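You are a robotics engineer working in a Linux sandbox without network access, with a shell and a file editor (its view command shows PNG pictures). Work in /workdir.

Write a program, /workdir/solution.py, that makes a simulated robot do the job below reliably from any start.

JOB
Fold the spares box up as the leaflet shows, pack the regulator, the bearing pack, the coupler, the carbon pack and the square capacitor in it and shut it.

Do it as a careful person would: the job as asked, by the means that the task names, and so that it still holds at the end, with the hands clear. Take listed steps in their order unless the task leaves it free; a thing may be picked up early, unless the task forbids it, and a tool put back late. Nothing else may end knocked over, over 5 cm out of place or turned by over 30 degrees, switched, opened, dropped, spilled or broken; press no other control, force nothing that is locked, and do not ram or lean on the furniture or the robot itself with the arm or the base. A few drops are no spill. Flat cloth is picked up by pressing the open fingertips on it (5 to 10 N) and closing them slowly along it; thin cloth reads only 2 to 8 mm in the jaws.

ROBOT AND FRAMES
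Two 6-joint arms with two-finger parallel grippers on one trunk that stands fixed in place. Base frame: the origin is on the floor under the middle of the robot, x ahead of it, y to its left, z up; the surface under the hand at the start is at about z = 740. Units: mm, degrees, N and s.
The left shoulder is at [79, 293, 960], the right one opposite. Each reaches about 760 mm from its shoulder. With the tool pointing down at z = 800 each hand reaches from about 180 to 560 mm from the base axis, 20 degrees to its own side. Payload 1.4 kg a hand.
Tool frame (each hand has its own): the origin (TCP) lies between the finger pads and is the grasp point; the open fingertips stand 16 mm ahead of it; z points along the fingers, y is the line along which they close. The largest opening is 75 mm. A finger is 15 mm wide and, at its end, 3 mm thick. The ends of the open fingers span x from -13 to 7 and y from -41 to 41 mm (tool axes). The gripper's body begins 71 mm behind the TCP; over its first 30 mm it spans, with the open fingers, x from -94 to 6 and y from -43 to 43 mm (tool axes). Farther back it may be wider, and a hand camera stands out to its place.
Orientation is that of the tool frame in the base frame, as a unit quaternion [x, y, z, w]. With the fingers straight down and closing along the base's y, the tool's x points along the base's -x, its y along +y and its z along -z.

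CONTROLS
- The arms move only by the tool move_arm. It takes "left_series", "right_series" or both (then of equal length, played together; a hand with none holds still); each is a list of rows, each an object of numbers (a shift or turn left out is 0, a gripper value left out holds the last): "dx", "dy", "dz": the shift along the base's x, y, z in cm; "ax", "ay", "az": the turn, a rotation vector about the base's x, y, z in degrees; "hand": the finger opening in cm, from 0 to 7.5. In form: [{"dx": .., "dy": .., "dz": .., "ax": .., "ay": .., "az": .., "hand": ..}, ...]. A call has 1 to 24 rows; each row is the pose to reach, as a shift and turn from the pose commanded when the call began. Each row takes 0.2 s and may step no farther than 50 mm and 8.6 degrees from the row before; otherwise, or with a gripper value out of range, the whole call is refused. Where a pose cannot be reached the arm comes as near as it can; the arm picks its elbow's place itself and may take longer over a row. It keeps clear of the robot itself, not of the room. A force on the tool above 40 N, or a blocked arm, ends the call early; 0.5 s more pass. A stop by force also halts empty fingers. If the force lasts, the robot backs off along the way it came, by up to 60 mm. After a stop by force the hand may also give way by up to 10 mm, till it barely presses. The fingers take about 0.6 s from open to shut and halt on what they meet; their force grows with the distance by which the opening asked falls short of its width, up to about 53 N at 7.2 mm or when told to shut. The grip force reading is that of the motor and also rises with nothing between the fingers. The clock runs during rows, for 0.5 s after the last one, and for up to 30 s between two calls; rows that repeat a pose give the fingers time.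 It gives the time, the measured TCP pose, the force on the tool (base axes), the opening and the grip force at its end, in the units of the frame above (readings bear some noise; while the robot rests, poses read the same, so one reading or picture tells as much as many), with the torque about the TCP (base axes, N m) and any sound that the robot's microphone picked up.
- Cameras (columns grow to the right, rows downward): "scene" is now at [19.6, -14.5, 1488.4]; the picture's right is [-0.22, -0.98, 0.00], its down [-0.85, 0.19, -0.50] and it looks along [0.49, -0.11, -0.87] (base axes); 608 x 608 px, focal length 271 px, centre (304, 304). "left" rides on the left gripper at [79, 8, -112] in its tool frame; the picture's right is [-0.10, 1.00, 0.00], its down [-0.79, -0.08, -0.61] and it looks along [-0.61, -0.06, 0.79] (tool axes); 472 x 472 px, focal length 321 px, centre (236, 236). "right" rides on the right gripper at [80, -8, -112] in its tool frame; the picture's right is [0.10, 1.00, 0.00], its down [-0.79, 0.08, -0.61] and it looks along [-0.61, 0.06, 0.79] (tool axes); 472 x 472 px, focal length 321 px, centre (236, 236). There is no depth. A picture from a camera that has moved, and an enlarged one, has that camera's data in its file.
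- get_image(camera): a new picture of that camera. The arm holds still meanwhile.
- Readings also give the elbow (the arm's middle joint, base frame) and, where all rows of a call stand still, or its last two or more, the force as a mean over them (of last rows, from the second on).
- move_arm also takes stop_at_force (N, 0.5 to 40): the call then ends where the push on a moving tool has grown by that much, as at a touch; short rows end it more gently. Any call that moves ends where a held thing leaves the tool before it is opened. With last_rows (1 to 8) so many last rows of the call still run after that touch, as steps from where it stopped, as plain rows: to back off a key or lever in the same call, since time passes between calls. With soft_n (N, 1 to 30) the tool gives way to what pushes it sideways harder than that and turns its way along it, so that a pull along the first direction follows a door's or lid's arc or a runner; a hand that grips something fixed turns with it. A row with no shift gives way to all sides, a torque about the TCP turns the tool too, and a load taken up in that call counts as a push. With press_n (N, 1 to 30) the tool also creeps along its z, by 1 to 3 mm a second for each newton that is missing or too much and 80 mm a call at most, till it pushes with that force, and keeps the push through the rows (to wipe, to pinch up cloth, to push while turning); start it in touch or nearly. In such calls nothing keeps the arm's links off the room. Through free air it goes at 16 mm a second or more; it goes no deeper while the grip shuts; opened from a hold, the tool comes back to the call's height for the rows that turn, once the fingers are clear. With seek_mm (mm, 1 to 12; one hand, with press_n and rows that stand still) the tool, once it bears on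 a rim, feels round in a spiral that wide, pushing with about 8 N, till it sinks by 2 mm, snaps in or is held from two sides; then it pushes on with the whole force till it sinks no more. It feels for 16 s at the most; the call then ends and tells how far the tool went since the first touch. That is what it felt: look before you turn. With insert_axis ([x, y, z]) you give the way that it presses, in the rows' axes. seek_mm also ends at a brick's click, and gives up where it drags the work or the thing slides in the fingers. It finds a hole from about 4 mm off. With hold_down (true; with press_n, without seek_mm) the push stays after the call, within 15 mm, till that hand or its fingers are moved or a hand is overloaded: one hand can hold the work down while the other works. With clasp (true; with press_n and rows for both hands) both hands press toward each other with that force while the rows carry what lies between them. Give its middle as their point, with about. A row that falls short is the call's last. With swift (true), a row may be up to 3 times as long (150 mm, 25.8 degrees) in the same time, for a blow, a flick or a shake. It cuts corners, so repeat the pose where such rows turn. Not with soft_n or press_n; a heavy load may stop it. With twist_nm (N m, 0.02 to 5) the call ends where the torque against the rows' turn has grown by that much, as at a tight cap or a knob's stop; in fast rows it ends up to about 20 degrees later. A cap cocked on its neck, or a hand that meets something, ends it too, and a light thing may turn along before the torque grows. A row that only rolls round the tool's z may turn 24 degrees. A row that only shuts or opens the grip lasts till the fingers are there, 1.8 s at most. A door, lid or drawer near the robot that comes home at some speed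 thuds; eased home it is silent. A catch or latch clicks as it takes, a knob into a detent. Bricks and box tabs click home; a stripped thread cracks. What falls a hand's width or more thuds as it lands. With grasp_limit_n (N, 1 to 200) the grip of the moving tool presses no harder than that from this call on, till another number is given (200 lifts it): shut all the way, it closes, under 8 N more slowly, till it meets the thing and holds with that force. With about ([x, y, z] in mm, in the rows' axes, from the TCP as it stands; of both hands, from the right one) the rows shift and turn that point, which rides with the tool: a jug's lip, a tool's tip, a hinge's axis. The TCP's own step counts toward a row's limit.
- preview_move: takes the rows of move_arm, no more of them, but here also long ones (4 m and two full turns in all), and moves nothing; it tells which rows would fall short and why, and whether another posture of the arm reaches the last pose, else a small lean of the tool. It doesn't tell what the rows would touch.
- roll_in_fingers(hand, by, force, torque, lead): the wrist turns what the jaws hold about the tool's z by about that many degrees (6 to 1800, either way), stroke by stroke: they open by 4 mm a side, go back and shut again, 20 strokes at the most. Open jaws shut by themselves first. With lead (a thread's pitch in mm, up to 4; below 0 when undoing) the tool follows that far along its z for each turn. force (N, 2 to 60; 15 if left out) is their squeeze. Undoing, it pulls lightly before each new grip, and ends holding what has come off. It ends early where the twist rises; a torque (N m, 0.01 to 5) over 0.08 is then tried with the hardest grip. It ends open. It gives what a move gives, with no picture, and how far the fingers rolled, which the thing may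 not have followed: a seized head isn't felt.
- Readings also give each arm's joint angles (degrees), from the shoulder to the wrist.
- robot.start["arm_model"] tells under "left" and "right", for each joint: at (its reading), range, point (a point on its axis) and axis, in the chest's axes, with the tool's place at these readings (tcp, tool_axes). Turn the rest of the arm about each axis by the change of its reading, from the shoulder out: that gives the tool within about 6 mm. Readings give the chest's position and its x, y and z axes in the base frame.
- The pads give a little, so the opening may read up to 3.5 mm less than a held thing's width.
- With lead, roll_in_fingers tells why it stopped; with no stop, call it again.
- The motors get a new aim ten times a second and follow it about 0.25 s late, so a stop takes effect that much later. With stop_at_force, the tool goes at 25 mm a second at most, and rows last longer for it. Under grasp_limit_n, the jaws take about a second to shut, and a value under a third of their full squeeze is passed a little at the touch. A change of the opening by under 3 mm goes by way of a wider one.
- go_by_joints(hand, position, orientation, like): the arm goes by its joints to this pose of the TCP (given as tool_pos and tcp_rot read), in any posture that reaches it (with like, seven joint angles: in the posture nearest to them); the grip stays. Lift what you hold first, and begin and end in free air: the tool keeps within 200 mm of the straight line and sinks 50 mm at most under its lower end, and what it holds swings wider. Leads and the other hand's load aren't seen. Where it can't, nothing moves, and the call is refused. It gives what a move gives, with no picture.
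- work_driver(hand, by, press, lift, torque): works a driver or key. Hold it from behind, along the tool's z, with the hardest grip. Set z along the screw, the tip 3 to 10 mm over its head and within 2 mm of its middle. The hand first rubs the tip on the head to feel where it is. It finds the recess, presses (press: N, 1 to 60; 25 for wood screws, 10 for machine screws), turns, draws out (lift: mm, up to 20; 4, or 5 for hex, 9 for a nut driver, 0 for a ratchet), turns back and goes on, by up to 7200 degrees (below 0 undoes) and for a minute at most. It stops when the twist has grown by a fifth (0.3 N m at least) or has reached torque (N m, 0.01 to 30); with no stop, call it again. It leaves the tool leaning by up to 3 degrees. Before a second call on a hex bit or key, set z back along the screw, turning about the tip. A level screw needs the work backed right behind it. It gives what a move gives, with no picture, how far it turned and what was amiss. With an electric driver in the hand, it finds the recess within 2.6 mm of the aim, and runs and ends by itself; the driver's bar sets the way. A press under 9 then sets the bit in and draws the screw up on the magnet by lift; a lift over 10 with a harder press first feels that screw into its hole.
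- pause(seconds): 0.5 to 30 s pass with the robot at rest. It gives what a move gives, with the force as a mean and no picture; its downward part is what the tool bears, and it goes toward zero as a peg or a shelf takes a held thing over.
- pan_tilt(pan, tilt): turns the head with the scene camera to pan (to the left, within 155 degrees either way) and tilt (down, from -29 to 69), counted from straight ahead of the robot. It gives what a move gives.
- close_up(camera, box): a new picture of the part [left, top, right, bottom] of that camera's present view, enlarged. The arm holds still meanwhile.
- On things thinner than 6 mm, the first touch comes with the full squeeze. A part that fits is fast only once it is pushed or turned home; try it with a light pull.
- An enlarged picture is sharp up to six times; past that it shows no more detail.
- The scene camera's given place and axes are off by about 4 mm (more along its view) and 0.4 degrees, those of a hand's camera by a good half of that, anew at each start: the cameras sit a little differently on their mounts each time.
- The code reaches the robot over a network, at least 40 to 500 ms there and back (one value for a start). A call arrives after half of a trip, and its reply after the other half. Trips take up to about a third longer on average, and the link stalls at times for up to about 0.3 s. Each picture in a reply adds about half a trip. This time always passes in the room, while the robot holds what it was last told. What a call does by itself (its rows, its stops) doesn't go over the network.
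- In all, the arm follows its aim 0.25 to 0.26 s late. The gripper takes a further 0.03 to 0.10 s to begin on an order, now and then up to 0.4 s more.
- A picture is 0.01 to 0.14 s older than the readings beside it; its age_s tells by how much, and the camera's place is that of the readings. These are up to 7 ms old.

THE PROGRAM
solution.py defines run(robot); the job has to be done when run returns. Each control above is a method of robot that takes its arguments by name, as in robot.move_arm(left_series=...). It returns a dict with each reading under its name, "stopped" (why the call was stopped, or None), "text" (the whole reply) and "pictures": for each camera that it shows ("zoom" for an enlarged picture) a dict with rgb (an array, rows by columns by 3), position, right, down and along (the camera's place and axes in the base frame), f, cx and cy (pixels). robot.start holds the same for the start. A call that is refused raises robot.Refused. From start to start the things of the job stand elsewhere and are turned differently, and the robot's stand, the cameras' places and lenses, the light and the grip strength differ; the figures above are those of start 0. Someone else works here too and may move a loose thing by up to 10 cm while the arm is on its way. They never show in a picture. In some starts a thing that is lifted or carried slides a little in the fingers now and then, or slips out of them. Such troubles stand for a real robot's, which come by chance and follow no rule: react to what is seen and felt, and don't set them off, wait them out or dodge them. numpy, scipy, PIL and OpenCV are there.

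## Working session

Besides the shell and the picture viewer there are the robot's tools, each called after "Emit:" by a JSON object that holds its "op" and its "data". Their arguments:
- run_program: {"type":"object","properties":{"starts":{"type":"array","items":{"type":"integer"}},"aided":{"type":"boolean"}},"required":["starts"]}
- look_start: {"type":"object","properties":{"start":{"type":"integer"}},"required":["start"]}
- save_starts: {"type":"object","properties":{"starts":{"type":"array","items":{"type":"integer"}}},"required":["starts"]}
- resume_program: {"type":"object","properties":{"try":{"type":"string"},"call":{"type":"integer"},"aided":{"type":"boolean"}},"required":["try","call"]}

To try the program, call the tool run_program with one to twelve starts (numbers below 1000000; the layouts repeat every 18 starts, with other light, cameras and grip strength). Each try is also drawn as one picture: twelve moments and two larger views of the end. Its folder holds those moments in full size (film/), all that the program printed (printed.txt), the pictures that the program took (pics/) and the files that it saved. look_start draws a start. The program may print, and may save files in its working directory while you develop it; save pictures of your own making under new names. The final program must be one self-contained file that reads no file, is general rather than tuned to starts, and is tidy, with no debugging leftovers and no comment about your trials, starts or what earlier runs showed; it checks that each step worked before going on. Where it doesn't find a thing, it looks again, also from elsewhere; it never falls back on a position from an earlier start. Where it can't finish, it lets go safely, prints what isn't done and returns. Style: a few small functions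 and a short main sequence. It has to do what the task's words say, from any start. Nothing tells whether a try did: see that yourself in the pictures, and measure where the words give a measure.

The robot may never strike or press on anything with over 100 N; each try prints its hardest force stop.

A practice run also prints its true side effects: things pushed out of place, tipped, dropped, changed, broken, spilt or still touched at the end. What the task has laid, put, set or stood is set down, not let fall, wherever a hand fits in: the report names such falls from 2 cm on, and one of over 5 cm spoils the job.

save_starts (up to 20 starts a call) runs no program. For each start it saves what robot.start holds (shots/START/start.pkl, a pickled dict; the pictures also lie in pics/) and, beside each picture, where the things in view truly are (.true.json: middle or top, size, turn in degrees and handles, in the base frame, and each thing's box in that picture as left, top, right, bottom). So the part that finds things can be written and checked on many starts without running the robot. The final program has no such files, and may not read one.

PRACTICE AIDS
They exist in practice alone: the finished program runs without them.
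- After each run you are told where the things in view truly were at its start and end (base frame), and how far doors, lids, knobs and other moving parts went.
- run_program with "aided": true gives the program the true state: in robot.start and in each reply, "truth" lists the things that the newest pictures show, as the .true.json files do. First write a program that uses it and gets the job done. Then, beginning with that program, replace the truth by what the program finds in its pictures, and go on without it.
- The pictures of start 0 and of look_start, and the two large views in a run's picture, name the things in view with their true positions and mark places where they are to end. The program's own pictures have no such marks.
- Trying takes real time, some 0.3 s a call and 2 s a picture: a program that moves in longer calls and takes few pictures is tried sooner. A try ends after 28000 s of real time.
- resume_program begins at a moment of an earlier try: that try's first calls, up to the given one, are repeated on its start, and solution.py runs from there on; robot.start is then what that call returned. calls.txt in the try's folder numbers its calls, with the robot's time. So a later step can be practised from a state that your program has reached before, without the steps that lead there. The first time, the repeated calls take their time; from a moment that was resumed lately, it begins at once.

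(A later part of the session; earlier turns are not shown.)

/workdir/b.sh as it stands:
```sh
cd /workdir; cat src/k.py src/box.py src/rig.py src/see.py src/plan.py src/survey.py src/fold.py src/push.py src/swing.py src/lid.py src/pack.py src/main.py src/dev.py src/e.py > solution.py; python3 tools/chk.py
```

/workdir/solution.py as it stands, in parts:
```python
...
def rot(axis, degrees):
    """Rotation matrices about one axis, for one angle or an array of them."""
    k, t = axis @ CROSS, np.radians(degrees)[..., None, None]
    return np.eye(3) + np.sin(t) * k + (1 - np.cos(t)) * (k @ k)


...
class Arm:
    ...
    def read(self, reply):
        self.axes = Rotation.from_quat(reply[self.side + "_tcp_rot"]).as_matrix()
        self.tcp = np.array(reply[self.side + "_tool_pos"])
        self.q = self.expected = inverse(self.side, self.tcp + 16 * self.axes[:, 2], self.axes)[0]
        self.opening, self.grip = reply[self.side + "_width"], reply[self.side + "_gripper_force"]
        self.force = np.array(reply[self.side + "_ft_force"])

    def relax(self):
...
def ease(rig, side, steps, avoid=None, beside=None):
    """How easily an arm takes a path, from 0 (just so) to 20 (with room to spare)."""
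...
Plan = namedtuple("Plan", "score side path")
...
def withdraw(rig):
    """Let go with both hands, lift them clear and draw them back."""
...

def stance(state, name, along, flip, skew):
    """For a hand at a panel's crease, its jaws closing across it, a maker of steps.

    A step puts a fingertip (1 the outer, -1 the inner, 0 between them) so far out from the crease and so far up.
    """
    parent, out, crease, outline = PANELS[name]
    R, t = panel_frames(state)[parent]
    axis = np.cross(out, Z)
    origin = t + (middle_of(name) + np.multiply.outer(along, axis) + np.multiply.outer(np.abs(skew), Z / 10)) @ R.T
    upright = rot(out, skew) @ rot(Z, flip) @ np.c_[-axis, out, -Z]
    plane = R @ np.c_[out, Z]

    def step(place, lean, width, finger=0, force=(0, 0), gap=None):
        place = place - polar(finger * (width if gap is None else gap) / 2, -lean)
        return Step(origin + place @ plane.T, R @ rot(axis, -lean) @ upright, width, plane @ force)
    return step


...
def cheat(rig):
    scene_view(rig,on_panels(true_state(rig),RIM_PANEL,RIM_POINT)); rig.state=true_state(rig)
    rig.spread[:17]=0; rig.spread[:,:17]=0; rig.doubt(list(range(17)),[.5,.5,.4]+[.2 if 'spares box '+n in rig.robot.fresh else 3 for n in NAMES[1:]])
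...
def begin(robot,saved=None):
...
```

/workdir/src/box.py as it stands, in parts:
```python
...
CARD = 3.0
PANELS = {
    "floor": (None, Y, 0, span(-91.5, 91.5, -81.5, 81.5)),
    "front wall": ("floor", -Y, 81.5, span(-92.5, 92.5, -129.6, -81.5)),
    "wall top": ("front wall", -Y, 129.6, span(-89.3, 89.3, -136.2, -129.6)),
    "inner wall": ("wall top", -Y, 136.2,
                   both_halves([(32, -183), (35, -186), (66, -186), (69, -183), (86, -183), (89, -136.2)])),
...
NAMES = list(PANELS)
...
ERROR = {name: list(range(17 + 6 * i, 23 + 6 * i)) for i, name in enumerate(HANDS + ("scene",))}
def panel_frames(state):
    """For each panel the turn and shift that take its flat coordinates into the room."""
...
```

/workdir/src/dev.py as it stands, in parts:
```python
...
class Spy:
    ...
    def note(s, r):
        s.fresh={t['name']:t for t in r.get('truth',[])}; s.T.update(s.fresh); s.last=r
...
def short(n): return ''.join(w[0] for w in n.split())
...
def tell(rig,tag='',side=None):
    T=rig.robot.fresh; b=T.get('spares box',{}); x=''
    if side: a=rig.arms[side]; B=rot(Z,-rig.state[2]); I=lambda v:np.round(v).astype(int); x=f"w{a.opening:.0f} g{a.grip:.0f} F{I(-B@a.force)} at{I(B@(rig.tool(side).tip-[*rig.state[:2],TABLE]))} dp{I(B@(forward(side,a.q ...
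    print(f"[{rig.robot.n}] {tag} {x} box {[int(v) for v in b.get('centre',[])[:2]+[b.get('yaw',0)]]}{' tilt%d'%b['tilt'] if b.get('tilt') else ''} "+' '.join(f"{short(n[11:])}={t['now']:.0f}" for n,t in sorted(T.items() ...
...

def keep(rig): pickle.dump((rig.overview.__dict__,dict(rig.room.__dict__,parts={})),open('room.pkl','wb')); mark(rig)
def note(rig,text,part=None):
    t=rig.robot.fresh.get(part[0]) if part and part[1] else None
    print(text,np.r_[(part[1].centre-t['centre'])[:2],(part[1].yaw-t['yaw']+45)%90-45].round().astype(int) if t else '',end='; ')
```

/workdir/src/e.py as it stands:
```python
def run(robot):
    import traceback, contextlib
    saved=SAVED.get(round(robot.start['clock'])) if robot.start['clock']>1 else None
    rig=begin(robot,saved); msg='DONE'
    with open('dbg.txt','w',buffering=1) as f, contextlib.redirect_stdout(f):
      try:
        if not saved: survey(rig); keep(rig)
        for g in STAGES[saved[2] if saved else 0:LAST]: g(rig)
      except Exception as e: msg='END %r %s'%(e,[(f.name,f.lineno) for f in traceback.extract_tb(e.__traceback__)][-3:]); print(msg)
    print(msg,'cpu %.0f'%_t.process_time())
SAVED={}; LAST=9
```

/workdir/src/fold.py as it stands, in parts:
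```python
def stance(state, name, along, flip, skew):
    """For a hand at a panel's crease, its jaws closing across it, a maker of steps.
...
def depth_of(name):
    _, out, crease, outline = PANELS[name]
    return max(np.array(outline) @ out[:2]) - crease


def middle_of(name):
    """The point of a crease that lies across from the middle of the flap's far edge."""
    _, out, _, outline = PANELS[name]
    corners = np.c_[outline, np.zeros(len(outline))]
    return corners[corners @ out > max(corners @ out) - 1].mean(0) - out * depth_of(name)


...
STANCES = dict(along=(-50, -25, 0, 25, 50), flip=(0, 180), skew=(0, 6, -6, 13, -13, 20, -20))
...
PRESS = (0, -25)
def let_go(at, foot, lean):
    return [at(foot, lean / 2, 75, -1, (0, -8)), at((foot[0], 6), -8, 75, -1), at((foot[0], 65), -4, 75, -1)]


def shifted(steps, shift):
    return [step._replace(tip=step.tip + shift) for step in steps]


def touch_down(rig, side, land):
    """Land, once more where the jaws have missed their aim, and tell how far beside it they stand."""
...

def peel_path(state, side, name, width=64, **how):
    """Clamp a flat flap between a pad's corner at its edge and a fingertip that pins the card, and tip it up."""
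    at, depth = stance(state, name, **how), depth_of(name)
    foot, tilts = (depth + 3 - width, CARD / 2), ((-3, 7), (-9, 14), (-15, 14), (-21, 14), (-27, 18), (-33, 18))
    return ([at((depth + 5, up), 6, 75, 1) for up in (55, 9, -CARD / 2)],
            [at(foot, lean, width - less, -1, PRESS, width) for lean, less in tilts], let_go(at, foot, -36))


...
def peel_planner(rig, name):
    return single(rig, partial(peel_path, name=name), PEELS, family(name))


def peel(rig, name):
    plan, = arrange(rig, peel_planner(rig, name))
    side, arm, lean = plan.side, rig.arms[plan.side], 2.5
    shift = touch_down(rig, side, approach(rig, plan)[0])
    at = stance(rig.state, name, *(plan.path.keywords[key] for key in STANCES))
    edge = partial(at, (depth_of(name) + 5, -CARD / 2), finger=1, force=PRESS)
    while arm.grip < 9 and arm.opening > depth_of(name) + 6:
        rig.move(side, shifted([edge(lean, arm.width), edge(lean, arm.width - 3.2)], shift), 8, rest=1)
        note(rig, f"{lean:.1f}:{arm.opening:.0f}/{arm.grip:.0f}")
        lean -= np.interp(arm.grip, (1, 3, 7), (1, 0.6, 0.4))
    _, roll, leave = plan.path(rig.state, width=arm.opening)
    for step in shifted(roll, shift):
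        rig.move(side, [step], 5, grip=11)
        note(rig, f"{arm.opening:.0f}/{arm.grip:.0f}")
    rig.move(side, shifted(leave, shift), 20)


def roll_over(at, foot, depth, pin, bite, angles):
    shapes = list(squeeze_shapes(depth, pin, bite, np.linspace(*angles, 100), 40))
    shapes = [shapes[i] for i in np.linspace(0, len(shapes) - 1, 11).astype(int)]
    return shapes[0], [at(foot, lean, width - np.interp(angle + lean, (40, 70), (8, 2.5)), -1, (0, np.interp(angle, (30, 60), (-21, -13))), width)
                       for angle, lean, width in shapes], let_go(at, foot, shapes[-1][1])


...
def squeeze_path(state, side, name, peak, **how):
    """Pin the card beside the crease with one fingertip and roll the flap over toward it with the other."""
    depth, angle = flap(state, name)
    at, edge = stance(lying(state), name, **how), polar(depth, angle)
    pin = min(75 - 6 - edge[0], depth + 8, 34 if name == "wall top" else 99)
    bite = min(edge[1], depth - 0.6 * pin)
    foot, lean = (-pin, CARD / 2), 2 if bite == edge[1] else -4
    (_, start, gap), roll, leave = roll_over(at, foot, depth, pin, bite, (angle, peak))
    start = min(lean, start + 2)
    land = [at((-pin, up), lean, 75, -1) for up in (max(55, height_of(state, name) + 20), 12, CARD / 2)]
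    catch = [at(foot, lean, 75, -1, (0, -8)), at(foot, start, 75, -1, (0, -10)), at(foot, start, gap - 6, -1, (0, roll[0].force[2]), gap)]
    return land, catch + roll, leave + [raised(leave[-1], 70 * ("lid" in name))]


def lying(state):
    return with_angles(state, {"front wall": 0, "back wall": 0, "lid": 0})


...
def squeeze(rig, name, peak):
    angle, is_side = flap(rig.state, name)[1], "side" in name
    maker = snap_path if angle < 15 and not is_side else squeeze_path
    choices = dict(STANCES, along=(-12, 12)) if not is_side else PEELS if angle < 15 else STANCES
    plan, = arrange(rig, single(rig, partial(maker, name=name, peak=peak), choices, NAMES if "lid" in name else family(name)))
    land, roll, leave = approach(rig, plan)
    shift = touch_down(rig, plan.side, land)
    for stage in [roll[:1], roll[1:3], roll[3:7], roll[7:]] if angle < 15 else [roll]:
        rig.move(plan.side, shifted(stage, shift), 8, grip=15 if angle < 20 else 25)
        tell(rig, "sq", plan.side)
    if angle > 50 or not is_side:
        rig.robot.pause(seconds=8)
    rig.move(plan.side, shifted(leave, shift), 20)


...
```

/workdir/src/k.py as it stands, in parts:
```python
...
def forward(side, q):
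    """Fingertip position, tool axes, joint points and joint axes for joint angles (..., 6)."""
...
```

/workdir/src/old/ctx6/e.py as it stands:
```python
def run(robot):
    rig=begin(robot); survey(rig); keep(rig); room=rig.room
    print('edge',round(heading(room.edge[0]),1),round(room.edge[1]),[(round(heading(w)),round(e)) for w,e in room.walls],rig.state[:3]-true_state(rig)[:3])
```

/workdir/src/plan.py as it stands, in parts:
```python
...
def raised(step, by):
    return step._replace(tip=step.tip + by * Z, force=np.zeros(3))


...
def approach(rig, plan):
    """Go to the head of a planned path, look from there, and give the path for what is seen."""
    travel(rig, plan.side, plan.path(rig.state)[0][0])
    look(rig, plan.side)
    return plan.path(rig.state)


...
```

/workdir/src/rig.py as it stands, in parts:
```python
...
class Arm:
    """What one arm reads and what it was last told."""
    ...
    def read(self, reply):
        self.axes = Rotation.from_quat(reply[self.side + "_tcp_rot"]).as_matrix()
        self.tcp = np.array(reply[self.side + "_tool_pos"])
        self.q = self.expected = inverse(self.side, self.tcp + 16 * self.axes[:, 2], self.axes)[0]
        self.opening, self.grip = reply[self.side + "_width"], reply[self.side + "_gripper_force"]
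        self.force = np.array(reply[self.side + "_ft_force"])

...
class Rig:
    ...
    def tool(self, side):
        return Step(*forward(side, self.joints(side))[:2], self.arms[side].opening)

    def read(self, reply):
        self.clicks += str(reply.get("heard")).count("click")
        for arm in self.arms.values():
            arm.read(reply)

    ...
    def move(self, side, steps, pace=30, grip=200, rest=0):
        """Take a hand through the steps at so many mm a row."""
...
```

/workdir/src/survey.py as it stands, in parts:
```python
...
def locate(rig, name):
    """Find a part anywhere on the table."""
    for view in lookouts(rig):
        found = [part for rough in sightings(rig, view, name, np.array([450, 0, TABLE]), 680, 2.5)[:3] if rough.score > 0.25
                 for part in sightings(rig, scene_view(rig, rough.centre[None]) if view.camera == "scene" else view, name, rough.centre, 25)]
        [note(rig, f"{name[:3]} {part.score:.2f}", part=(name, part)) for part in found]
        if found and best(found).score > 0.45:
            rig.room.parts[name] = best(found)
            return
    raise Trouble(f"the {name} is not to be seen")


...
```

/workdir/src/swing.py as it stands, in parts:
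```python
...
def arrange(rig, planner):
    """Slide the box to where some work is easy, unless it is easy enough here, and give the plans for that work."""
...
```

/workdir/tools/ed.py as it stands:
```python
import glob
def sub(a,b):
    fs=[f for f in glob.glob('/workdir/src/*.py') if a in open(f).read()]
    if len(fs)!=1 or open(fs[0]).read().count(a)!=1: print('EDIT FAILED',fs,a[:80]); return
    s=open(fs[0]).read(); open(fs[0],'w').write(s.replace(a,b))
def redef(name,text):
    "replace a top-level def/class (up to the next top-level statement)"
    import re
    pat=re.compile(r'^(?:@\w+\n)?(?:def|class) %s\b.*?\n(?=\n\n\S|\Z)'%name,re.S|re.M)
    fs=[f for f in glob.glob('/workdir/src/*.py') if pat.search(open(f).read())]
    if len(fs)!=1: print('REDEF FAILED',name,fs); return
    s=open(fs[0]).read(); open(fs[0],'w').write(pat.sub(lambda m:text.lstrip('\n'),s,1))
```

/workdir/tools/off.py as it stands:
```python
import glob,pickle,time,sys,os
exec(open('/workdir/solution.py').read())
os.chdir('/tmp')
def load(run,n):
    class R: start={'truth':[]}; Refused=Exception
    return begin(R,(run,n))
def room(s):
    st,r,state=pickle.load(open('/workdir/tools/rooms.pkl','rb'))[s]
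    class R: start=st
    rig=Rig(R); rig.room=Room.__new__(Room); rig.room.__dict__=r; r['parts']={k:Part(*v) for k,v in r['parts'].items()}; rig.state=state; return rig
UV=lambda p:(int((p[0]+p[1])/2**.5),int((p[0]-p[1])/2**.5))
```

```bash
cd /workdir; cat > tools/t.py <<'E'
# t.py RUN n0 n1 hand panel : tool pose in the panel's crease frame
exec(open('/workdir/tools/off.py').read())
a=sys.argv[1:]; run=glob.glob(f'/workdir/runs/{a[0]}*')[0]; h=a[3]; name=[n for n in NAMES if short(n)==a[4]][0]; T={}
for l in open(run+'/log.jsonl'):
    d=json.loads(l); F={t['name']:t for t in d.get('truth',[])}; T.update(F)
    if int(a[1])<=d['n']<=int(a[2]) and h+'_tool_pos' in d:
        s=np.array(d['state']); b=T['spares box']; s[:3]=*b['centre'][:2],b['yaw']
        arm=Arm(h,d); tip,R=forward(h,arm.q+s[ERROR[h]])[:2]; gt,gR=forward(h,np.array(d['arms'][h]['goal'])+s[ERROR[h]])[:2]
        par,out,cr,_=PANELS[name]; S,t=panel_frames(lying(s))[par]; B=S@np.c_[out,np.cross(out,Z),Z]; o=t+S@middle_of(name)
        y=R[:,1]*np.sign(R[:,1]@B[:,0]); P=lambda p:np.round((p-o)@B,1)[[0,2]]
        le=lambda R:np.degrees(np.arctan2(-R[:,2]@B[:,0],-R[2,2])); sk=lambda R:np.degrees(np.arcsin(R[:,2]@B[:,1]))
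        print(d['n'],f"out{P(tip+y*arm.opening/2)} in{P(tip-y*arm.opening/2)} lean{le(R):.1f}/{le(gR):.1f} sk{sk(R):.0f}/{sk(gR):.0f} w{arm.opening:.0f} g{arm.grip:.0f} F{np.round(-arm.force@B).astype(int)} dp{np.round((tip-gt)@B).astype(int)} a={F.get('spares box '+name,{}).get('now')}")
E
python3 tools/t.py 072_start12 56 66 right ls; echo; python3 tools/t.py 072_start0 37 48 right ls;  python3 tools/t.py 072_start0 53 57 right ls
```

```text
56 out[55.8  3.8] in[-18.7  11.5] lean5.9/6.0 sk-21/-21 w75 g0 F[-1  1 -7] dp[1 0 3] a=0.1
57 out[53.8  3.8] in[-20.7  11.5] lean5.9/6.0 sk-21/-21 w75 g0 F[-5  2 -8] dp[ 1 -1  3] a=0.1
58 out[50.9 -0.3] in[-20.2   3. ] lean2.8/2.5 sk-19/-21 w71 g0 F[  6  -3 -26] dp[-1  4 -1] a=0.1
59 out[48.1 -0.2] in[-20.3   2.8] lean2.5/1.5 sk-20/-21 w68 g0 F[  6  -3 -25] dp[-3  5  0] a=0.1
60 out[46.7  0.1] in[-20.4   2.7] lean2.3/0.5 sk-20/-21 w67 g10 F[  2  -3 -25] dp[-6  3  1] a=0.0
61 out[44.2  3.5] in[-22.9   2.1] lean-1.2/-3.0 sk-21/-21 w67 g9 F[ -8   2 -19] dp[-5  4 -3] a=5.3
62 out[33.3  9.9] in[-21.3   3.4] lean-6.8/-8.6 sk-21/-21 w55 g0 F[ -4   1 -17] dp[-9  4 -2] a=0.1
63 out[32.2 15. ] in[-21.5   3.4] lean-12.2/-14.6 sk-21/-21 w55 g0 F[ -4   3 -15] dp[-9  4 -3] a=0.1
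64 out[30.1 21.1] in[-21.7   3.8] lean-18.1/-20.6 sk-21/-21 w55 g0 F[ -5   3 -13] dp[-9  3 -3] a=0.1
65 out[24.5 24.9] in[-22.    3.5] lean-24.3/-26.7 sk-22/-21 w51 g0 F[ -3   3 -12] dp[-10   3  -5] a=0.1
66 out[21.7 29.3] in[-22.3   3.3] lean-30.1/-32.7 sk-22/-22 w51 g0 F[ -3   2 -11] dp[-10   2  -6] a=0.1

37 out[49.3 -3.7] in[-22.6  -1.2] lean2.1/2.3 sk20/21 w72 g2 F[  2  -1 -21] dp[-1 -4 -5] a=0.1
38 out[47.7 -3.6] in[-22.3  -1.2] lean2.0/1.4 sk20/21 w70 g5 F[  2   0 -22] dp[-2 -4 -4] a=0.0
39 out[47.  -3.7] in[-18.6  -1.3] lean2.0/0.9 sk20/21 w66 g4 F[  4  -8 -21] dp[-2 -5 -4] a=0.2
40 out[46.5 -3.7] in[-17.   -1.3] lean2.0/0.4 sk20/21 w64 g9 F[  1  -3 -20] dp[-3 -5 -3] a=0.2
41 out[46.4 -3.5] in[-14.9  -1.5] lean1.7/-0.0 sk20/21 w61 g11 F[  0  -3 -22] dp[-4 -4 -3] a=0.4
42 out[44.7 -1.1] in[-16.7  -1.4] lean-0.4/-3.2 sk19/21 w61 g11 F[ -7   6 -21] dp[-3 -5 -6] a=3.2
43 out[43.2  4.6] in[-17.7  -1.3] lean-5.7/-9.2 sk19/21 w61 g9 F[ -5   7 -20] dp[-4 -6 -7] a=10.3
44 out[40.7 10.6] in[-18.6  -1. ] lean-11.1/-15.2 sk19/21 w60 g9 F[ -6   5 -22] dp[-5 -6 -7] a=17.9
45 out[37.7 16.7] in[-19.3  -0.8] lean-17.1/-21.2 sk19/21 w60 g10 F[ -5   7 -22] dp[-5 -5 -7] a=26.0
46 out[33.7 21.5] in[-20.1  -1.4] lean-23.1/-27.2 sk20/21 w58 g9 F[ -3   2 -28] dp[-7 -5 -7] a=34.1
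47 out[28.9 26.5] in[-19.5  -1.5] lean-30.0/-33.2 sk20/21 w56 g6 F[ -3   2 -27] dp[-7 -4 -8] a=42.4
48 out[62.3 71.8] in[-12.5  65.7] lean-4.8/-4.2 sk20/21 w75 g0 F[1 0 4] dp[ 2 -3 -1] a=16.4
54 out[49.7 -1.3] in[-25.2   1.9] lean2.4/2.0 sk0/0 w75 g0 F[-1  1 -4] dp[-3  2  0] a=16.4
55 out[53.6 -1.1] in[-21.3   1.7] lean2.1/2.0 sk0/0 w75 g0 F[ 1  0 -4] dp[-1  3  0] a=16.4
56 out[31.2 29.3] in[-6.1 -0.4] lean-38.6/-39.1 sk0/1 w48 g0 F[ -4  -4 -14] dp[ 1 -3 -4] a=21.6
57 out[67.  69.6] in[-7.5 64.1] lean-4.2/-4.0 sk1/0 w75 g0 F[1 1 4] dp[ 1  0 -1] a=21.6
```

```bash
cd /workdir; python3 - <<'E'
exec(open('/workdir/tools/ed.py').read())
redef('peel_path','''
def peel_path(state, side, name, width=64, level=2.5, **how):
    """Clamp a flat flap between a pad's corner at its edge and a fingertip that pins the card, and tip it up."""
    at, depth = stance(state, name, **how), depth_of(name)
    foot = depth + 3 - width, CARD / 2
    return ([at((depth + 6, up), level + 2, 75, 1) for up in (55, 9, -CARD / 2)],
            [at(foot, level - tilt, width - 12, -1, PRESS, width) for tilt in (4, 9, 15, 22, 30, 39)], let_go(at, foot, -36))
''')
redef('peel','''
def feel_level(rig, side, at, out):
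    """Press first one fingertip on the card and then the other on the table, and tell at which lean both touch."""
    heights = []
    for finger, up in ((-1, CARD / 2), (1, -CARD / 2)):
        down = at((out + 37.5 * (finger - 1), up), 2.5 + 6 * finger, 75, finger, PRESS)
        rig.move(side, [raised(down, 8), raised(down, 0), down], 10, rest=1)
        heights.append(rig.tool(side).tip[2] - 37.5 * abs(rig.tool(side).axes[2, 1]))
        rig.move(side, [raised(down, 0), raised(down, 8)], 15)
    return np.degrees((heights[0] - heights[1]) / 69)


def peel(rig, name):
    plan, = arrange(rig, peel_planner(rig, name))
    side, arm, depth = plan.side, rig.arms[plan.side], depth_of(name)
    approach(rig, plan)
    at = stance(rig.state, name, *(plan.path.keywords[key] for key in STANCES))
    lean = level = feel_level(rig, side, at, depth + 12)
    shift = touch_down(rig, side, plan.path(rig.state, level=level)[0])
    edge = partial(at, (depth + 6, -CARD / 2), finger=1, force=PRESS)
    while arm.grip < 9 and arm.opening > depth + 6:
        rig.move(side, shifted([edge(lean + 0.5, arm.width), edge(lean + 0.5, arm.width - 3.2)], shift), 8, rest=1)
        note(rig, f"{lean:.1f}:{arm.opening:.0f}/{arm.grip:.0f}")
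        lean -= np.interp(arm.grip, (1, 3, 7), (0.8, 0.5, 0.4))
    _, roll, leave = plan.path(rig.state, width=arm.opening, level=level)
    for step, grip in zip(shifted(roll, shift), (12, 12, 12, 10, 9, 8)):
        rig.move(side, [step], 4, grip)
        note(rig, f"{arm.opening:.0f}/{arm.grip:.0f}/{now(rig, name)}")
    rig.move(side, shifted(leave, shift), 20)
''')
sub("(0, np.interp(angle, (30, 60), (-21, -13))), width)","(0, -20), width)")
sub("np.interp(angle + lean, (40, 70), (8, 2.5))","np.interp(angle + lean, (40, 70), (9, 5))")
sub("catch = [at(foot, lean, 75, -1, (0, -8)), at(foot, start, 75, -1, (0, -10)), at(foot, start, gap - 6, -1, (0, roll[0].force[2]), gap)]",
    "catch = [at(foot, lean, 75, -1, (0, -10)), at(foot, start, 75, -1, (0, -20)), at(foot, start, gap - 9, -1, (0, -20), gap)]")
sub('''    bite = min(edge[1], depth - 0.6 * pin)
    foot, lean = (-pin, CARD / 2), 2 if bite == edge[1] else -4
''','''    foot, lean = (-pin, CARD / 2), np.interp(edge[1], (7, 16), (1, -4))
    bite = min(edge[1] + lean - 3, depth - 0.6 * pin)
''')
sub('''    for stage in [roll[:1], roll[1:3], roll[3:7], roll[7:]] if angle < 15 else [roll]:
        rig.move(plan.side, shifted(stage, shift), 8, grip=15 if angle < 20 else 25)
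        tell(rig, "sq", plan.side)
''','''    for step in shifted(roll, shift):
        rig.move(plan.side, [step], 8, grip=15 if maker is snap_path else 9 if angle < 50 else 12, rest=1)
        note(rig, f"{step.width:.0f}:{rig.arms[plan.side].opening:.0f}/{rig.arms[plan.side].grip:.0f}/{now(rig, name)}")
''')
sub("def keep(rig)","def now(rig,name): return round(rig.robot.fresh.get('spares box '+name,{}).get('now',-1))\ndef keep(rig)")
sub('''        [note(rig, f"{name[:3]} {part.score:.2f}", part=(name, part)) for part in found]
''','''        [note(rig, f"{name[:3]} {part.score:.2f}", part=(name, part)) for part in sorted(found, key=lambda p: -p.score)[:1]]
''')
sub("LAST=9","LAST=2")
E
sh b.sh; cat > tools/d.sh <<'E'
# d.sh RUN [pattern] [width]
for d in /workdir/runs/$1*; do echo "#### $(basename $d)"; cat $d/dbg.txt | tr '\n' ' ' | sed 's/==/\n/g; s/  */ /g; s/ ;//g' | grep -v "clear_away [a-z ]*$" | grep -E "${2:-.}" | cut -c1-${3:-420}; done
E
```

```text
(no output)
```

Emit:
{"op": "run_program", "data": {"starts": [12,0], "aided": true}}

```text
start 12: the program ran to its end; ended at 253 s after 132 calls; force stops 0; side effects: none; picture: runs/073_start12/film.png
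truly, at the start (base frame, mm): spares box middle [421.0, -156.0, 741.0], turned 153.0 degrees; regulator middle [669.0, -109.0, 756.0], turned -48.0 degrees; spares box inside top [420.0, -157.0, 743.0], turned 153.0 degrees; bearing pack middle [592.0, 174.0, 749.0], turned 11.0 degrees; coupler middle [712.0, -67.0, 750.0], turned 134.0 degrees; carbon pack middle [556.0, 54.0, 750.0], turned 9.0 degrees; square capacitor middle [629.0, 18.0, 757.0], turned -178.0 degrees; spares box back wall middle [373.0, -250.0, 741.0], turned to -0.0 degrees (shut 90.0, open 0.0); spares box left back ear middle [476.0, -302.0, 741.0], turned to 0.0 degrees (shut 90.0, open 0.0); spares box lid middle [327.0, -339.0, 741.0], turned to 0.0 degrees (shut 90.0, open 0.0); spares box right back ear middle [270.0, -197.0, 741.0], turned to 0.0 degrees (shut 90.0, open 0.0); spares box left side middle [524.0, -209.0, 741.0], turned to 0.0 degrees (shut 90.0, open 0.0); spares box right side middle [318.0, -103.0, 741.0], turned to 0.0 degrees (shut 90.0, open 0.0); spares box left lid wing middle [419.0, -390.0, 741.0], turned to 0.0 degrees (shut 90.0, open 0.0); spares box right lid wing middle [232.0, -294.0, 741.0], turned to 0.0 degrees (shut 90.0, open 0.0); spares box front wall middle [469.0, -62.0, 741.0], turned to -0.0 degrees (shut 90.0, open 0.0)
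truly, at the end (base frame, mm): spares box middle [438.0, -160.0, 741.0], turned 152.0 degrees; regulator middle [669.0, -109.0, 756.0], turned -48.0 degrees; spares box inside top [437.0, -162.0, 743.0], turned 152.0 degrees; bearing pack middle [592.0, 174.0, 749.0], turned 11.0 degrees; coupler middle [712.0, -67.0, 750.0], turned 134.0 degrees; carbon pack middle [559.0, 100.0, 750.0], turned -8.0 degrees; square capacitor middle [629.0, 18.0, 757.0], turned -178.0 degrees; yellow pole coil middle [207.0, -580.0, 755.0], turned -140.0 degrees; spares box lid flap middle [295.0, -426.0, 741.0], turned to -0.0 degrees (shut 90.0, open 0.0); spares box right lid wing middle [246.0, -295.0, 742.0], turned to -0.0 degrees (shut 90.0, open 0.0); blue pole coil middle [152.0, -635.0, 755.0], turned -129.0 degrees; spares box lid middle [341.0, -342.0, 742.0], turned to -0.0 degrees (shut 90.0, open 0.0); red pole coil middle [270.0, -643.0, 755.0], turned -144.0 degrees; red pole coil middle [214.0, -698.0, 755.0], turned -127.0 degrees; spares box left lid wing middle [432.0, -394.0, 742.0], turned to 0.0 degrees (shut 90.0, open 0.0)
truly, parts that move: spares box back wall turns from 90 (shut) to 0 (open) degrees: -0 at the start, -0 to 0.1 on the way, 0 at the end; spares box left back ear turns from 90 (shut) to 0 (open) degrees: 0 at the start, 0 to 0.3 on the way, 0.3 at the end; spares box lid turns from 90 (shut) to 0 (open) degrees: 0 at the start, -0.1 to 0 on the way, -0 at the end; spares box right back ear turns from 90 (shut) to 0 (open) degrees: 0 at the start, 0 to 0 on the way, 0 at the end; spares box left side turns from 90 (shut) to 0 (open) degrees: 0 at the start, 0 to 11.7 on the way, 0.1 at the end; spares box right side turns from 90 (shut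) to 0 (open) degrees: 0 at the start, 0 to 0 on the way, 0 at the end; spares box left lid wing turns from 90 (shut) to 0 (open) degrees: 0 at the start, 0 to 0 on the way, 0 at the end; spares box right lid wing turns from 90 (shut) to 0 (open) degrees: 0 at the start, 0 to 0 on the way, -0 at the end
END Trouble('the left side does not stay folded') [('run', 1725), ('fold_sides', 1606), ('fold', 1565)] cpu 12

start 0: the program ran to its end; ended at 305 s after 205 calls; force stops 0; side effects: none; picture: runs/073_start0/film.png
truly, at the start (base frame, mm): spares box middle [326.0, -203.0, 741.0], turned 116.0 degrees; regulator middle [687.0, -154.0, 756.0], turned 138.0 degrees; spares box inside top [325.0, -204.0, 743.0], turned 116.0 degrees; bearing pack middle [620.0, 15.0, 749.0], turned 155.0 degrees; coupler middle [550.0, 172.0, 750.0], turned -149.0 degrees; carbon pack middle [649.0, 89.0, 750.0], turned 154.0 degrees; square capacitor middle [391.0, 28.0, 757.0], turned -9.0 degrees; spares box front wall middle [421.0, -156.0, 741.0], turned to -0.0 degrees (shut 90.0, open 0.0); spares box left side middle [378.0, -306.0, 741.0], turned to 0.0 degrees (shut 90.0, open 0.0); spares box wall top middle [445.0, -143.0, 741.0], turned to -0.0 degrees (shut 90.0, open 0.0); spares box left front ear middle [474.0, -258.0, 741.0], turned to -0.0 degrees (shut 90.0, open 0.0); spares box back wall middle [231.0, -250.0, 741.0], turned to -0.0 degrees (shut 90.0, open 0.0); spares box inner wall middle [469.0, -131.0, 741.0], turned to 0.0 degrees (shut 90.0, open 0.0); spares box right side middle [275.0, -99.0, 741.0], turned to 0.0 degrees (shut 90.0, open 0.0); spares box left back ear middle [283.0, -353.0, 741.0], turned to 0.0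 degrees (shut 90.0, open 0.0); spares box right front ear middle [371.0, -52.0, 741.0], turned to -0.0 degrees (shut 90.0, open 0.0)
truly, at the end (base frame, mm): spares box middle [311.0, -174.0, 741.0], turned 119.0 degrees; regulator middle [687.0, -154.0, 756.0], turned 138.0 degrees; spares box inside top [310.0, -175.0, 743.0], turned 119.0 degrees; bearing pack middle [620.0, 15.0, 749.0], turned 155.0 degrees; coupler middle [550.0, 172.0, 750.0], turned -149.0 degrees; carbon pack middle [649.0, 89.0, 750.0], turned 154.0 degrees; square capacitor middle [480.0, 143.0, 757.0], turned -7.0 degrees; spares box left lid wing middle [180.0, -369.0, 742.0], turned to 0.1 degrees (shut 90.0, open 0.0); yellow pole coil middle [137.0, -580.0, 755.0], turned -140.0 degrees; spares box left back ear middle [275.0, -325.0, 750.0], turned to 0.1 degrees (shut 90.0, open 0.0); red pole coil middle [199.0, -643.0, 755.0], turned -144.0 degrees; spares box lid middle [131.0, -275.0, 742.0], turned to -0.1 degrees (shut 90.0, open 0.0); blue pole coil middle [81.0, -635.0, 755.0], turned -129.0 degrees; spares box left side middle [367.0, -274.0, 750.0], turned to 20.5 degrees (shut 90.0, open 0.0); spares box back wall middle [219.0, -226.0, 742.0], turned to 0.1 degrees (shut 90.0, open 0.0); leaflet middle [545.0, -468.0, 873.0], turned -117.0 degrees
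truly, parts that move: spares box front wall turns from 90 (shut) to 0 (open) degrees: -0 at the start, -0 to 0.3 on the way, 0.2 at the end; spares box left side turns from 90 (shut) to 0 (open) degrees: 0 at the start, 0 to 45.8 on the way, 20.5 at the end; spares box wall top turns from 90 (shut) to 0 (open) degrees: -0 at the start, -0.1 to -0 on the way, -0.1 at the end; spares box left front ear turns from 90 (shut) to 0 (open) degrees: -0 at the start, -0 to -0 on the way, -0 at the end; spares box back wall turns from 90 (shut) to 0 (open) degrees: -0 at the start, -0 to 0.2 on the way, 0.1 at the end; spares box inner wall turns from 90 (shut) to 0 (open) degrees: 0 at the start, 0 to 0 on the way, -0 at the end; spares box right side turns from 90 (shut) to 0 (open) degrees: 0 at the start, 0 to 0.2 on the way, 0.2 at the end; spares box left back ear turns from 90 (shut) to 0 (open) degrees: 0 at the start, 0 to 0.1 on the way, 0.1 at the end
END Trouble('the left side does not stay folded') [('run', 1725), ('fold_sides', 1607), ('fold', 1565)] cpu 14
```

```bash
cd /workdir; sh tools/d.sh 073 "peel|squeeze"
```

```text
#### 073_start0
 [33] peel left side plan r20 al=0 fl=180 sk=-21 2.1:72/3 1.6:69/4 1.1:66/4 0.6:63/6 0.2:61/10 61/10/2 60/9/8 51/0/0 49/0/0 47/0/0 47/0/0 [55] RESULT box [328, -206, 116] 
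 [55] peel left side plan r20 al=0 fl=180 sk=-21 1.9:74/0 1.1:69/3 0.6:67/4 0.1:64/8 -0.3:61/10 61/10/2 61/9/8 60/14/16 59/8/24 56/8/35 52/5/45 [79] RESULT box [329, -206, 116] ls=18 
 [79] squeeze left side plan r20 pe=146 al=0 fl=180 sk=0 75:75/0/18 75:75/0/18 61:70/9/18 61:70/9/18 60:70/6/21 60:62/7/23 59:61/4/27 58:61/1/32 57:60/0/19 56:56/0/19 55:56/0/19 53:52/0/19 52:52/0/19 50:48/0/19 [100] RESULT box [325, -200, 117] ls=19 
 [100] squeeze left side plan r20 pe=146 al=0 fl=180 sk=0 75:75/0/19 75:75/0/19 61:64/2/20 61:61/1/20 61:61/0/23 60:61/0/26 59:61/0/28 58:61/0/30 57:56/0/19 56:56/0/19 54:56/0/19 53:52/0/19 51:52/0/19 49:47/0/19 [121] RESULT box [322, -196, 118] 
 [121] squeeze left side plan r20 pe=146 al=0 fl=180 sk=0 75:75/0/19 75:75/0/19 61:64/2/19 61:62/2/19 60:61/1/23 60:61/0/27 59:61/0/30 58:61/0/32 57:56/0/19 56:56/0/19 54:56/0/19 53:52/0/19 51:52/0/19 49:49/0/19 [142] RESULT box [320, -190, 118] 
 [142] squeeze left side plan r20 pe=146 al=0 fl=180 sk=0 75:75/0/19 75:75/0/19 61:65/4/19 61:62/2/19 60:62/1/22 60:62/0/26 59:62/0/29 58:62/0/31 57:56/2/34 56:56/0/36 54:56/0/40 53:53/1/42 51:52/0/46 49:48/0/20 [163] RESULT box [313, -180, 119] ls=20 
 [163] squeeze left side plan r20 pe=146 al=0 fl=180 sk=0 75:74/0/20 75:74/0/20 61:70/7/20 61:70/7/20 61:67/9/24 60:64/8/29 59:64/6/21 58:58/0/20 57:58/0/20 55:58/0/20 54:58/0/20 53:54/0/20 51:54/0/20 49:49/0/20 [184] RESULT box [314, -180, 119] 
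 [184] squeeze left side plan r20 pe=146 al=0 fl=180 sk=0 75:75/0/20 75:75/0/20 61:64/2/20 61:62/2/20 61:62/1/23 60:61/0/28 59:61/0/30 58:61/0/33 57:56/0/20 56:56/0/20 54:56/0/20 53:52/0/20 51:52/0/20 49:47/0/20 [205] RESULT box [311, -174, 119] END Trouble('the left side does not stay folded') [('run', 1725), ('fold_sides', 1607), ('fold', 1565)] 
#### 073_start12
 [33] peel left side plan r20 al=0 fl=180 sk=21 6.2:71/0 5.4:68/0 4.6:64/0 3.8:62/0 3.0:58/0 2.2:55/0 1.4:52/0 49/12/1 49/11/5 49/9/12 43/0/0 40/0/0 40/0/0 [57] RESULT box [425, -157, 152] 
 [57] peel left side plan r20 al=0 fl=180 sk=21 6.4:71/0 5.6:68/0 4.8:65/0 4.0:62/0 3.2:58/0 2.4:56/0 1.6:52/3 50/9/1 50/8/6 49/9/12 40/0/0 40/0/0 40/0/0 [81] RESULT box [429, -158, 152] 
 [81] peel left side plan r20 al=0 fl=180 sk=21 6.3:71/0 5.5:68/0 4.7:64/0 3.9:62/0 3.1:58/0 2.3:56/3 1.8:53/3 49/11/0 48/11/5 48/10/11 42/0/0 41/0/0 41/0/0 [107] RESULT box [433, -159, 152] 
 [107] peel left side plan r20 al=0 fl=180 sk=21 6.0:71/0 5.2:68/0 4.4:65/0 3.6:62/0 2.8:59/0 2.0:56/0 1.2:53/3 50/13/1 50/12/5 49/10/12 40/0/0 40/0/0 40/0/0 [132] RESULT box [438, -160, 152] END Trouble('the left side does not stay folded') [('run', 1725), ('fold_sides', 1606), ('fold', 1565)] 
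```

```bash
cd /workdir; sed -i "s/ dp{np.round((tip-gt)@B).astype(int)}/ M{np.array(d[h+'_moment'])@B[:,1]:.1f} dp{np.round((tip-gt)@B).astype(int)}/" tools/t.py; python3 tools/t.py 073_start12 60 76 right ls; echo; python3 tools/t.py 073_start0 103 112 right ls; cat tools/v.py; ls runs/073_start12/pics | sed -n 100,130p | tr '\n' ' '
```

```text
60 out[50.   3.4] in[-24.9   1.3] lean-1.5/-3.4 sk-19/-21 w75 g0 F[  2  -2 -26] M-0.7 dp[-10   7  -4] a=0.1
61 out[54.   9.6] in[-20.9   7.1] lean-1.8/-3.4 sk-20/-21 w75 g0 F[-1  0  4] M-0.1 dp[-6  4 -6] a=0.1
62 out[62.  -6.3] in[-11.7   3.7] lean8.0/8.6 sk-20/-21 w74 g0 F[  5  -2 -27] M1.2 dp[ 2  5 -7] a=0.1
63 out[61.9  9.4] in[-12.2  20.3] lean8.5/8.6 sk-21/-21 w75 g0 F[ 2 -1  4] M0.2 dp[2 0 1] a=0.1
64 out[54.4  3.6] in[-19.6  15.3] lean8.8/8.5 sk-21/-21 w75 g0 F[-7  2 -8] M0.2 dp[0 3 3] a=0.1
65 out[54.7 -1.6] in[-15.8   6.1] lean6.5/7.0 sk-18/-21 w71 g0 F[  7  -4 -26] M1.0 dp[ 1  6 -3] a=0.1
66 out[54.1 -2.5] in[-13.7   4.6] lean6.2/6.2 sk-19/-21 w68 g0 F[  7  -2 -26] M1.2 dp[ 0  6 -3] a=0.1
67 out[54.5 -1.9] in[-9.9  3.9] lean5.4/5.4 sk-19/-21 w65 g0 F[  7  -3 -26] M1.1 dp[ 0  6 -3] a=0.1
68 out[54.1 -1.8] in[-7.3  3.1] lean4.8/4.6 sk-19/-21 w62 g0 F[  7  -3 -27] M1.1 dp[ 0  6 -2] a=0.1
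69 out[54.3 -0.7] in[-4.1  2.9] lean3.8/3.8 sk-19/-21 w58 g0 F[  6  -3 -27] M1.0 dp[ 0  5 -1] a=0.1
70 out[50.2 -0.6] in[-5.9  2.7] lean3.6/3.0 sk-20/-21 w56 g0 F[  6  -4 -25] M0.7 dp[-2  4 -1] a=0.2
71 out[46.9 -0.4] in[-5.5  2.5] lean3.4/2.2 sk-20/-21 w52 g3 F[  5  -3 -26] M0.4 dp[-4  4 -1] a=0.2
72 out[44.5 -0.5] in[-5.6  1.8] lean2.7/2.5 sk-20/-21 w50 g9 F[ -7   3 -20] M-0.5 dp[-3  4 -2] a=1.0
73 out[44.   3.3] in[-5.9  1.9] lean-1.6/-2.5 sk-21/-21 w50 g8 F[ -8   2 -17] M-0.6 dp[-3  4 -2] a=5.6
74 out[42.9  8.3] in[-6.1  2. ] lean-7.4/-8.5 sk-21/-21 w49 g9 F[ -7   3 -16] M-0.6 dp[-3  4 -2] a=11.7
75 out[34. 13.] in[-5.1  3.3] lean-14.1/-15.5 sk-21/-21 w40 g0 F[ -6   3 -15] M-0.4 dp[-6  3 -3] a=0.1
76 out[32.  18.3] in[-5.1  3.3] lean-22.0/-23.5 sk-21/-21 w40 g0 F[ -5   3 -13] M-0.4 dp[-6  2 -3] a=0.1

103 out[51.1  7.2] in[-23.6   2.2] lean-3.8/-3.8 sk0/0 w75 g0 F[-1  0 -4] M-0.1 dp[0 1 1] a=19.0
104 out[49.4  3.2] in[-25.1  -1.5] lean-3.6/-3.8 sk-0/0 w75 g0 F[ -2   0 -12] M-0.4 dp[-2  0 -3] a=19.0
105 out[49.3  3.1] in[-25.3  -1.4] lean-3.5/-3.8 sk-0/0 w75 g0 F[  0  -4 -11] M-0.3 dp[-2  0 -3] a=19.0
106 out[44.   2.2] in[-19.9  -1.3] lean-3.2/-3.8 sk-0/0 w64 g2 F[ -2  -3 -11] M-0.3 dp[-1  0 -3] a=19.5
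107 out[44.   2.1] in[-17.1  -1.4] lean-3.3/-3.2 sk-0/0 w61 g1 F[ -1  -3 -10] M-0.2 dp[ 0 -1 -3] a=19.6
108 out[43.1  4.4] in[-17.6  -1.4] lean-5.4/-6.7 sk-1/0 w61 g0 F[ -6   5 -16] M-0.7 dp[ 0 -1 -4] a=22.6
109 out[42.   7.6] in[-18.1  -1.5] lean-8.6/-10.1 sk-0/0 w61 g0 F[ -6   5 -15] M-0.7 dp[-1 -1 -4] a=25.8
110 out[41.1 11.4] in[-18.4  -1.3] lean-12.1/-13.5 sk-1/0 w61 g0 F[ -6   5 -15] M-0.7 dp[ 0 -1 -4] a=28.1
111 out[39.6 14.6] in[-18.9  -1.4] lean-15.3/-17.0 sk-0/0 w61 g0 F[ -7   6 -15] M-0.7 dp[ 0 -1 -5] a=30.0
112 out[36.1 17.9] in[-16.4  -1.5] lean-20.2/-21.3 sk-0/0 w56 g0 F[ -5   5 -14] M-0.4 dp[-1 -2 -5] a=18.7
import sys; sys.path.insert(0,'/workdir/tools')
from u import *
import os
# usage: v.py run pattern cols size [first] [last]
a=sys.argv[1:]; run=sorted(glob.glob(f'/workdir/runs/{a[0]}*'))[-1] if a[0]!='-' else sorted(glob.glob('/workdir/runs/*'))[-1]
fs=[f for f in sorted(glob.glob(f'{run}/pics/*.png')) if any(k in os.path.basename(f) for k in a[1].split(',')) and '000_' not in f]
fs=fs[int(a[4]) if len(a)>4 else 0:int(a[5]) if len(a)>5 else None]
mont(fs,int(a[2]),int(a[3]),labels=[os.path.basename(f)[:-4] for f in fs])
```

```bash
cd /workdir
grep -n "side'\|side\"" runs/036_start12/solution.py | tail -3 | cut -c1-200; grep -n "^33\b\|^ *33[ .:]" runs/073_start12/calls.txt | cut -c1-100; cp src/e.py src/old/e_full.py
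python3 - <<'E'
exec(open('/workdir/tools/ed.py').read())
sub('''        self.force = np.array(reply[self.side + "_ft_force"])
''','''        self.force, self.moment = np.array(reply[self.side + "_ft_force"]), np.array(reply[self.side + "_moment"])
''')
sub("def stance(state, name, along, flip, skew):","def stance(state, name, along, flip, skew, twist=0):")
sub("upright = rot(out, skew) @","upright = rot(Z, twist) @ rot(out, skew) @")
open('src/e.py','w').write('''def run(robot):
    rig=begin(robot,('073_start12',33)); name='left side'; side='right'; arm=rig.arms[side]; depth=depth_of(name)
    for skew,twist in ((0,0),(21,0),(21,10),(21,-10),(-21,0),(-21,10),(-21,-10),(35,0),(-35,0),(0,12),(0,-12)):
      try:
        cheat(rig); how=dict(along=0,flip=180,skew=skew,twist=twist); plan=Plan(0,side,partial(peel_path,side=side,name=name,level=4,**how))
        e=ease(rig,side,plan.path(rig.state)[0]); print(f'\\n{skew},{twist} e{e:.0f} [{rig.robot.n}]',end=' ')
        if e<-8: continue
        shift=touch_down(rig,side,approach(rig,plan)[0]); at=stance(rig.state,name,**how)
        axis=panel_frames(rig.state)['floor'][0]@np.cross(PANELS[name][1],Z)
        edge=partial(at,(depth+6,-CARD/2),finger=1,force=PRESS); lean=6
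        rig.move(side,shifted([edge(lean,75)],shift),8,rest=1); M0=arm.moment@axis
        while arm.moment@axis>M0-0.3 and lean>-3:
            lean-=0.6; rig.move(side,shifted([edge(lean,75)],shift),8,rest=1)
        print(f'M{M0:.1f}',end=' '); level=lean
        while arm.grip < 10 and arm.opening > depth + 6:
            rig.move(side, shifted([edge(lean, arm.width), edge(lean, arm.width - 3.2)], shift), 8, rest=1)
            print(f"{lean:.1f}:{arm.opening:.0f}/{arm.grip:.0f}/{arm.moment@axis:.1f}",end=' ')
            lean-=0.4*(arm.moment@axis>0.1)
        w=arm.opening; foot=depth+3-w,CARD/2; print('|',end=' ')
        for tilt,L in ((4,13),(8,13),(12,13),(16,13),(16,8),(16,6),(16,4)):
            rig.move(side,shifted([at(foot,level-tilt,w-10,-1,PRESS,w)],shift),4,L,rest=1); a=now(rig,name)
            print(f"{arm.opening:.0f}/{arm.grip:.0f}/{a}",end=' ')
            if tilt>5 and a<2: break
        rig.move(side,shifted([at(foot,-2,75,-1,(0,-10),w),at((foot[0],30),0,75,-1)],shift),12)
      except Trouble as t: print(t); withdraw(rig)
''')
E
sh b.sh
```

```text
94:            ("side", "floor", X * _x, 91.5, span(91.5, 139.8, -78.2, 78.2)),
95:            ("front ear", _hand + " side", -Y, 78.2,
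97:            ("back ear", _hand + " side", Y, 78.2, [(95, 78.2), (138, 78.2), (138, 114), (128, 134), (95, 134)]),
33:33 51.7 s move_arm
```

Emit:
{"op": "resume_program", "data": {"try": "073_start12", "call": 33, "aided": true}}

```text
start 12: the program ran to its end; ended at 316 s after 176 calls; force stops 0; side effects: none; picture: runs/074_start12/film.png
truly, at the start (base frame, mm): spares box middle [421.0, -156.0, 741.0], turned 153.0 degrees; regulator middle [669.0, -109.0, 756.0], turned -48.0 degrees; spares box inside top [420.0, -157.0, 743.0], turned 153.0 degrees; bearing pack middle [592.0, 174.0, 749.0], turned 11.0 degrees; coupler middle [712.0, -67.0, 750.0], turned 134.0 degrees; carbon pack middle [556.0, 54.0, 750.0], turned 9.0 degrees; square capacitor middle [629.0, 18.0, 757.0], turned -178.0 degrees; spares box back wall middle [373.0, -250.0, 741.0], turned to -0.0 degrees (shut 90.0, open 0.0); spares box left back ear middle [476.0, -302.0, 741.0], turned to 0.0 degrees (shut 90.0, open 0.0); spares box lid middle [327.0, -339.0, 741.0], turned to 0.0 degrees (shut 90.0, open 0.0); spares box right back ear middle [270.0, -197.0, 741.0], turned to 0.0 degrees (shut 90.0, open 0.0); spares box left side middle [524.0, -209.0, 741.0], turned to 0.0 degrees (shut 90.0, open 0.0); spares box right side middle [318.0, -103.0, 741.0], turned to 0.0 degrees (shut 90.0, open 0.0); spares box left lid wing middle [419.0, -390.0, 741.0], turned to 0.0 degrees (shut 90.0, open 0.0); spares box right lid wing middle [232.0, -294.0, 741.0], turned to 0.0 degrees (shut 90.0, open 0.0); spares box front wall middle [469.0, -62.0, 741.0], turned to -0.0 degrees (shut 90.0, open 0.0)
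truly, at the end (base frame, mm): spares box middle [409.0, -158.0, 741.0], turned 153.0 degrees; regulator middle [669.0, -109.0, 756.0], turned -48.0 degrees; spares box inside top [408.0, -160.0, 743.0], turned 153.0 degrees; bearing pack middle [592.0, 174.0, 749.0], turned 11.0 degrees; coupler middle [712.0, -67.0, 750.0], turned 134.0 degrees; carbon pack middle [559.0, 100.0, 750.0], turned -8.0 degrees; square capacitor middle [629.0, 18.0, 757.0], turned -178.0 degrees; spares box left side middle [512.0, -210.0, 747.0], turned to 13.2 degrees (shut 90.0, open 0.0); spares box left back ear middle [464.0, -304.0, 747.0], turned to 0.1 degrees (shut 90.0, open 0.0); spares box left front ear middle [560.0, -113.0, 747.0], turned to -0.1 degrees (shut 90.0, open 0.0); spares box back wall middle [361.0, -253.0, 742.0], turned to 0.1 degrees (shut 90.0, open 0.0); spares box front wall middle [456.0, -63.0, 742.0], turned to 0.2 degrees (shut 90.0, open 0.0); spares box wall top middle [468.0, -39.0, 742.0], turned to -0.1 degrees (shut 90.0, open 0.0); spares box inner wall middle [480.0, -15.0, 742.0], turned to -0.0 degrees (shut 90.0, open 0.0); spares box left lid wing middle [409.0, -392.0, 742.0], turned to 0.1 degrees (shut 90.0, open 0.0); spares box right side middle [305.0, -106.0, 742.0], turned to 0.2 degrees (shut 90.0, open 0.0)
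truly, parts that move: spares box back wall turns from 90 (shut) to 0 (open) degrees: -0 at the start, -0 to 0.2 on the way, 0.1 at the end; spares box left back ear turns from 90 (shut) to 0 (open) degrees: 0 at the start, 0 to 0.1 on the way, 0.1 at the end; spares box lid turns from 90 (shut) to 0 (open) degrees: 0 at the start, -0.2 to 0 on the way, -0 at the end; spares box right back ear turns from 90 (shut) to 0 (open) degrees: 0 at the start, 0 to 0 on the way, 0 at the end; spares box left side turns from 90 (shut) to 0 (open) degrees: 0 at the start, 0 to 31.5 on the way, 13.2 at the end; spares box right side turns from 90 (shut) to 0 (open) degrees: 0 at the start, 0 to 0.2 on the way, 0.2 at the end; spares box left lid wing turns from 90 (shut) to 0 (open) degrees: 0 at the start, 0 to 0.1 on the way, 0.1 at the end; spares box right lid wing turns from 90 (shut) to 0 (open) degrees: 0 at the start, 0 to 0 on the way, 0 at the end

0,0 e2 [34] M0.7 1.8:71/0/1.0 1.4:69/3/0.6 1.0:68/14/-0.1 | 68/12/4 67/10/10 67/16/16 66/13/21 57/0/4 57/0/4 57/0/4 
21,0 e20 [58] M0.7 2.4:71/0/1.1 2.0:68/0/1.0 1.6:66/3/0.4 1.2:63/7/0.1 1.2:60/4/0.2 0.8:57/8/-0.4 0.8:53/5/-0.3 | 53/9/8 53/9/13 52/8/18 49/7/22 48/4/22 48/4/22 48/4/22 
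21,10 e20 [84] M0.8 3.0:74/0/1.2 2.6:69/0/1.0 2.2:66/1/0.7 1.8:63/7/0.2 1.4:60/6/0.1 1.0:58/8/-0.4 1.0:54/5/-0.4 | 53/8/12 53/10/16 52/8/21 49/7/25 48/3/23 48/4/23 48/4/23 
21,-10 e20 [109] M0.7 2.4:71/0/1.0 2.0:69/1/0.7 1.6:66/2/0.5 1.2:63/4/0.3 0.8:60/9/-0.2 0.8:56/4/-0.4 0.8:55/9/-0.0 0.8:51/7/-0.0 | 51/10/12 51/9/16 47/9/21 47/10/25 47/9/24 47/9/24 47/6/24 
-21,0 e-43 [136] 
-21,10 e-29 [137] 
-21,-10 e-57 [138] 
35,0 e20 [139] M0.7 3.0:71/0/1.0 2.6:68/0/0.9 2.2:65/0/0.8 1.8:62/0/0.7 1.4:60/5/-0.0 1.4:56/5/0.2 1.0:54/8/-0.3 | 46/5/15 45/8/14 45/8/18 45/7/22 45/6/22 45/7/22 45/6/22 
-35,0 e-72 [164] 
0,12 e20 [165] M0.8 2.4:71/0/1.2 2.0:68/0/0.8 1.6:66/6/0.3 1.2:64/13/-0.0 | 64/10/14 64/11/19 63/10/24 62/10/29 62/10/28 62/9/29 62/6/28 
0,-12 e9 [188] M0.7 2.4:74/0/1.1 2.0:68/0/0.8 1.6:67/12/0.0 | 67/10/15 67/10/19 66/10/25 65/9/31 65/9/31 65/8/32 65/8/31
```

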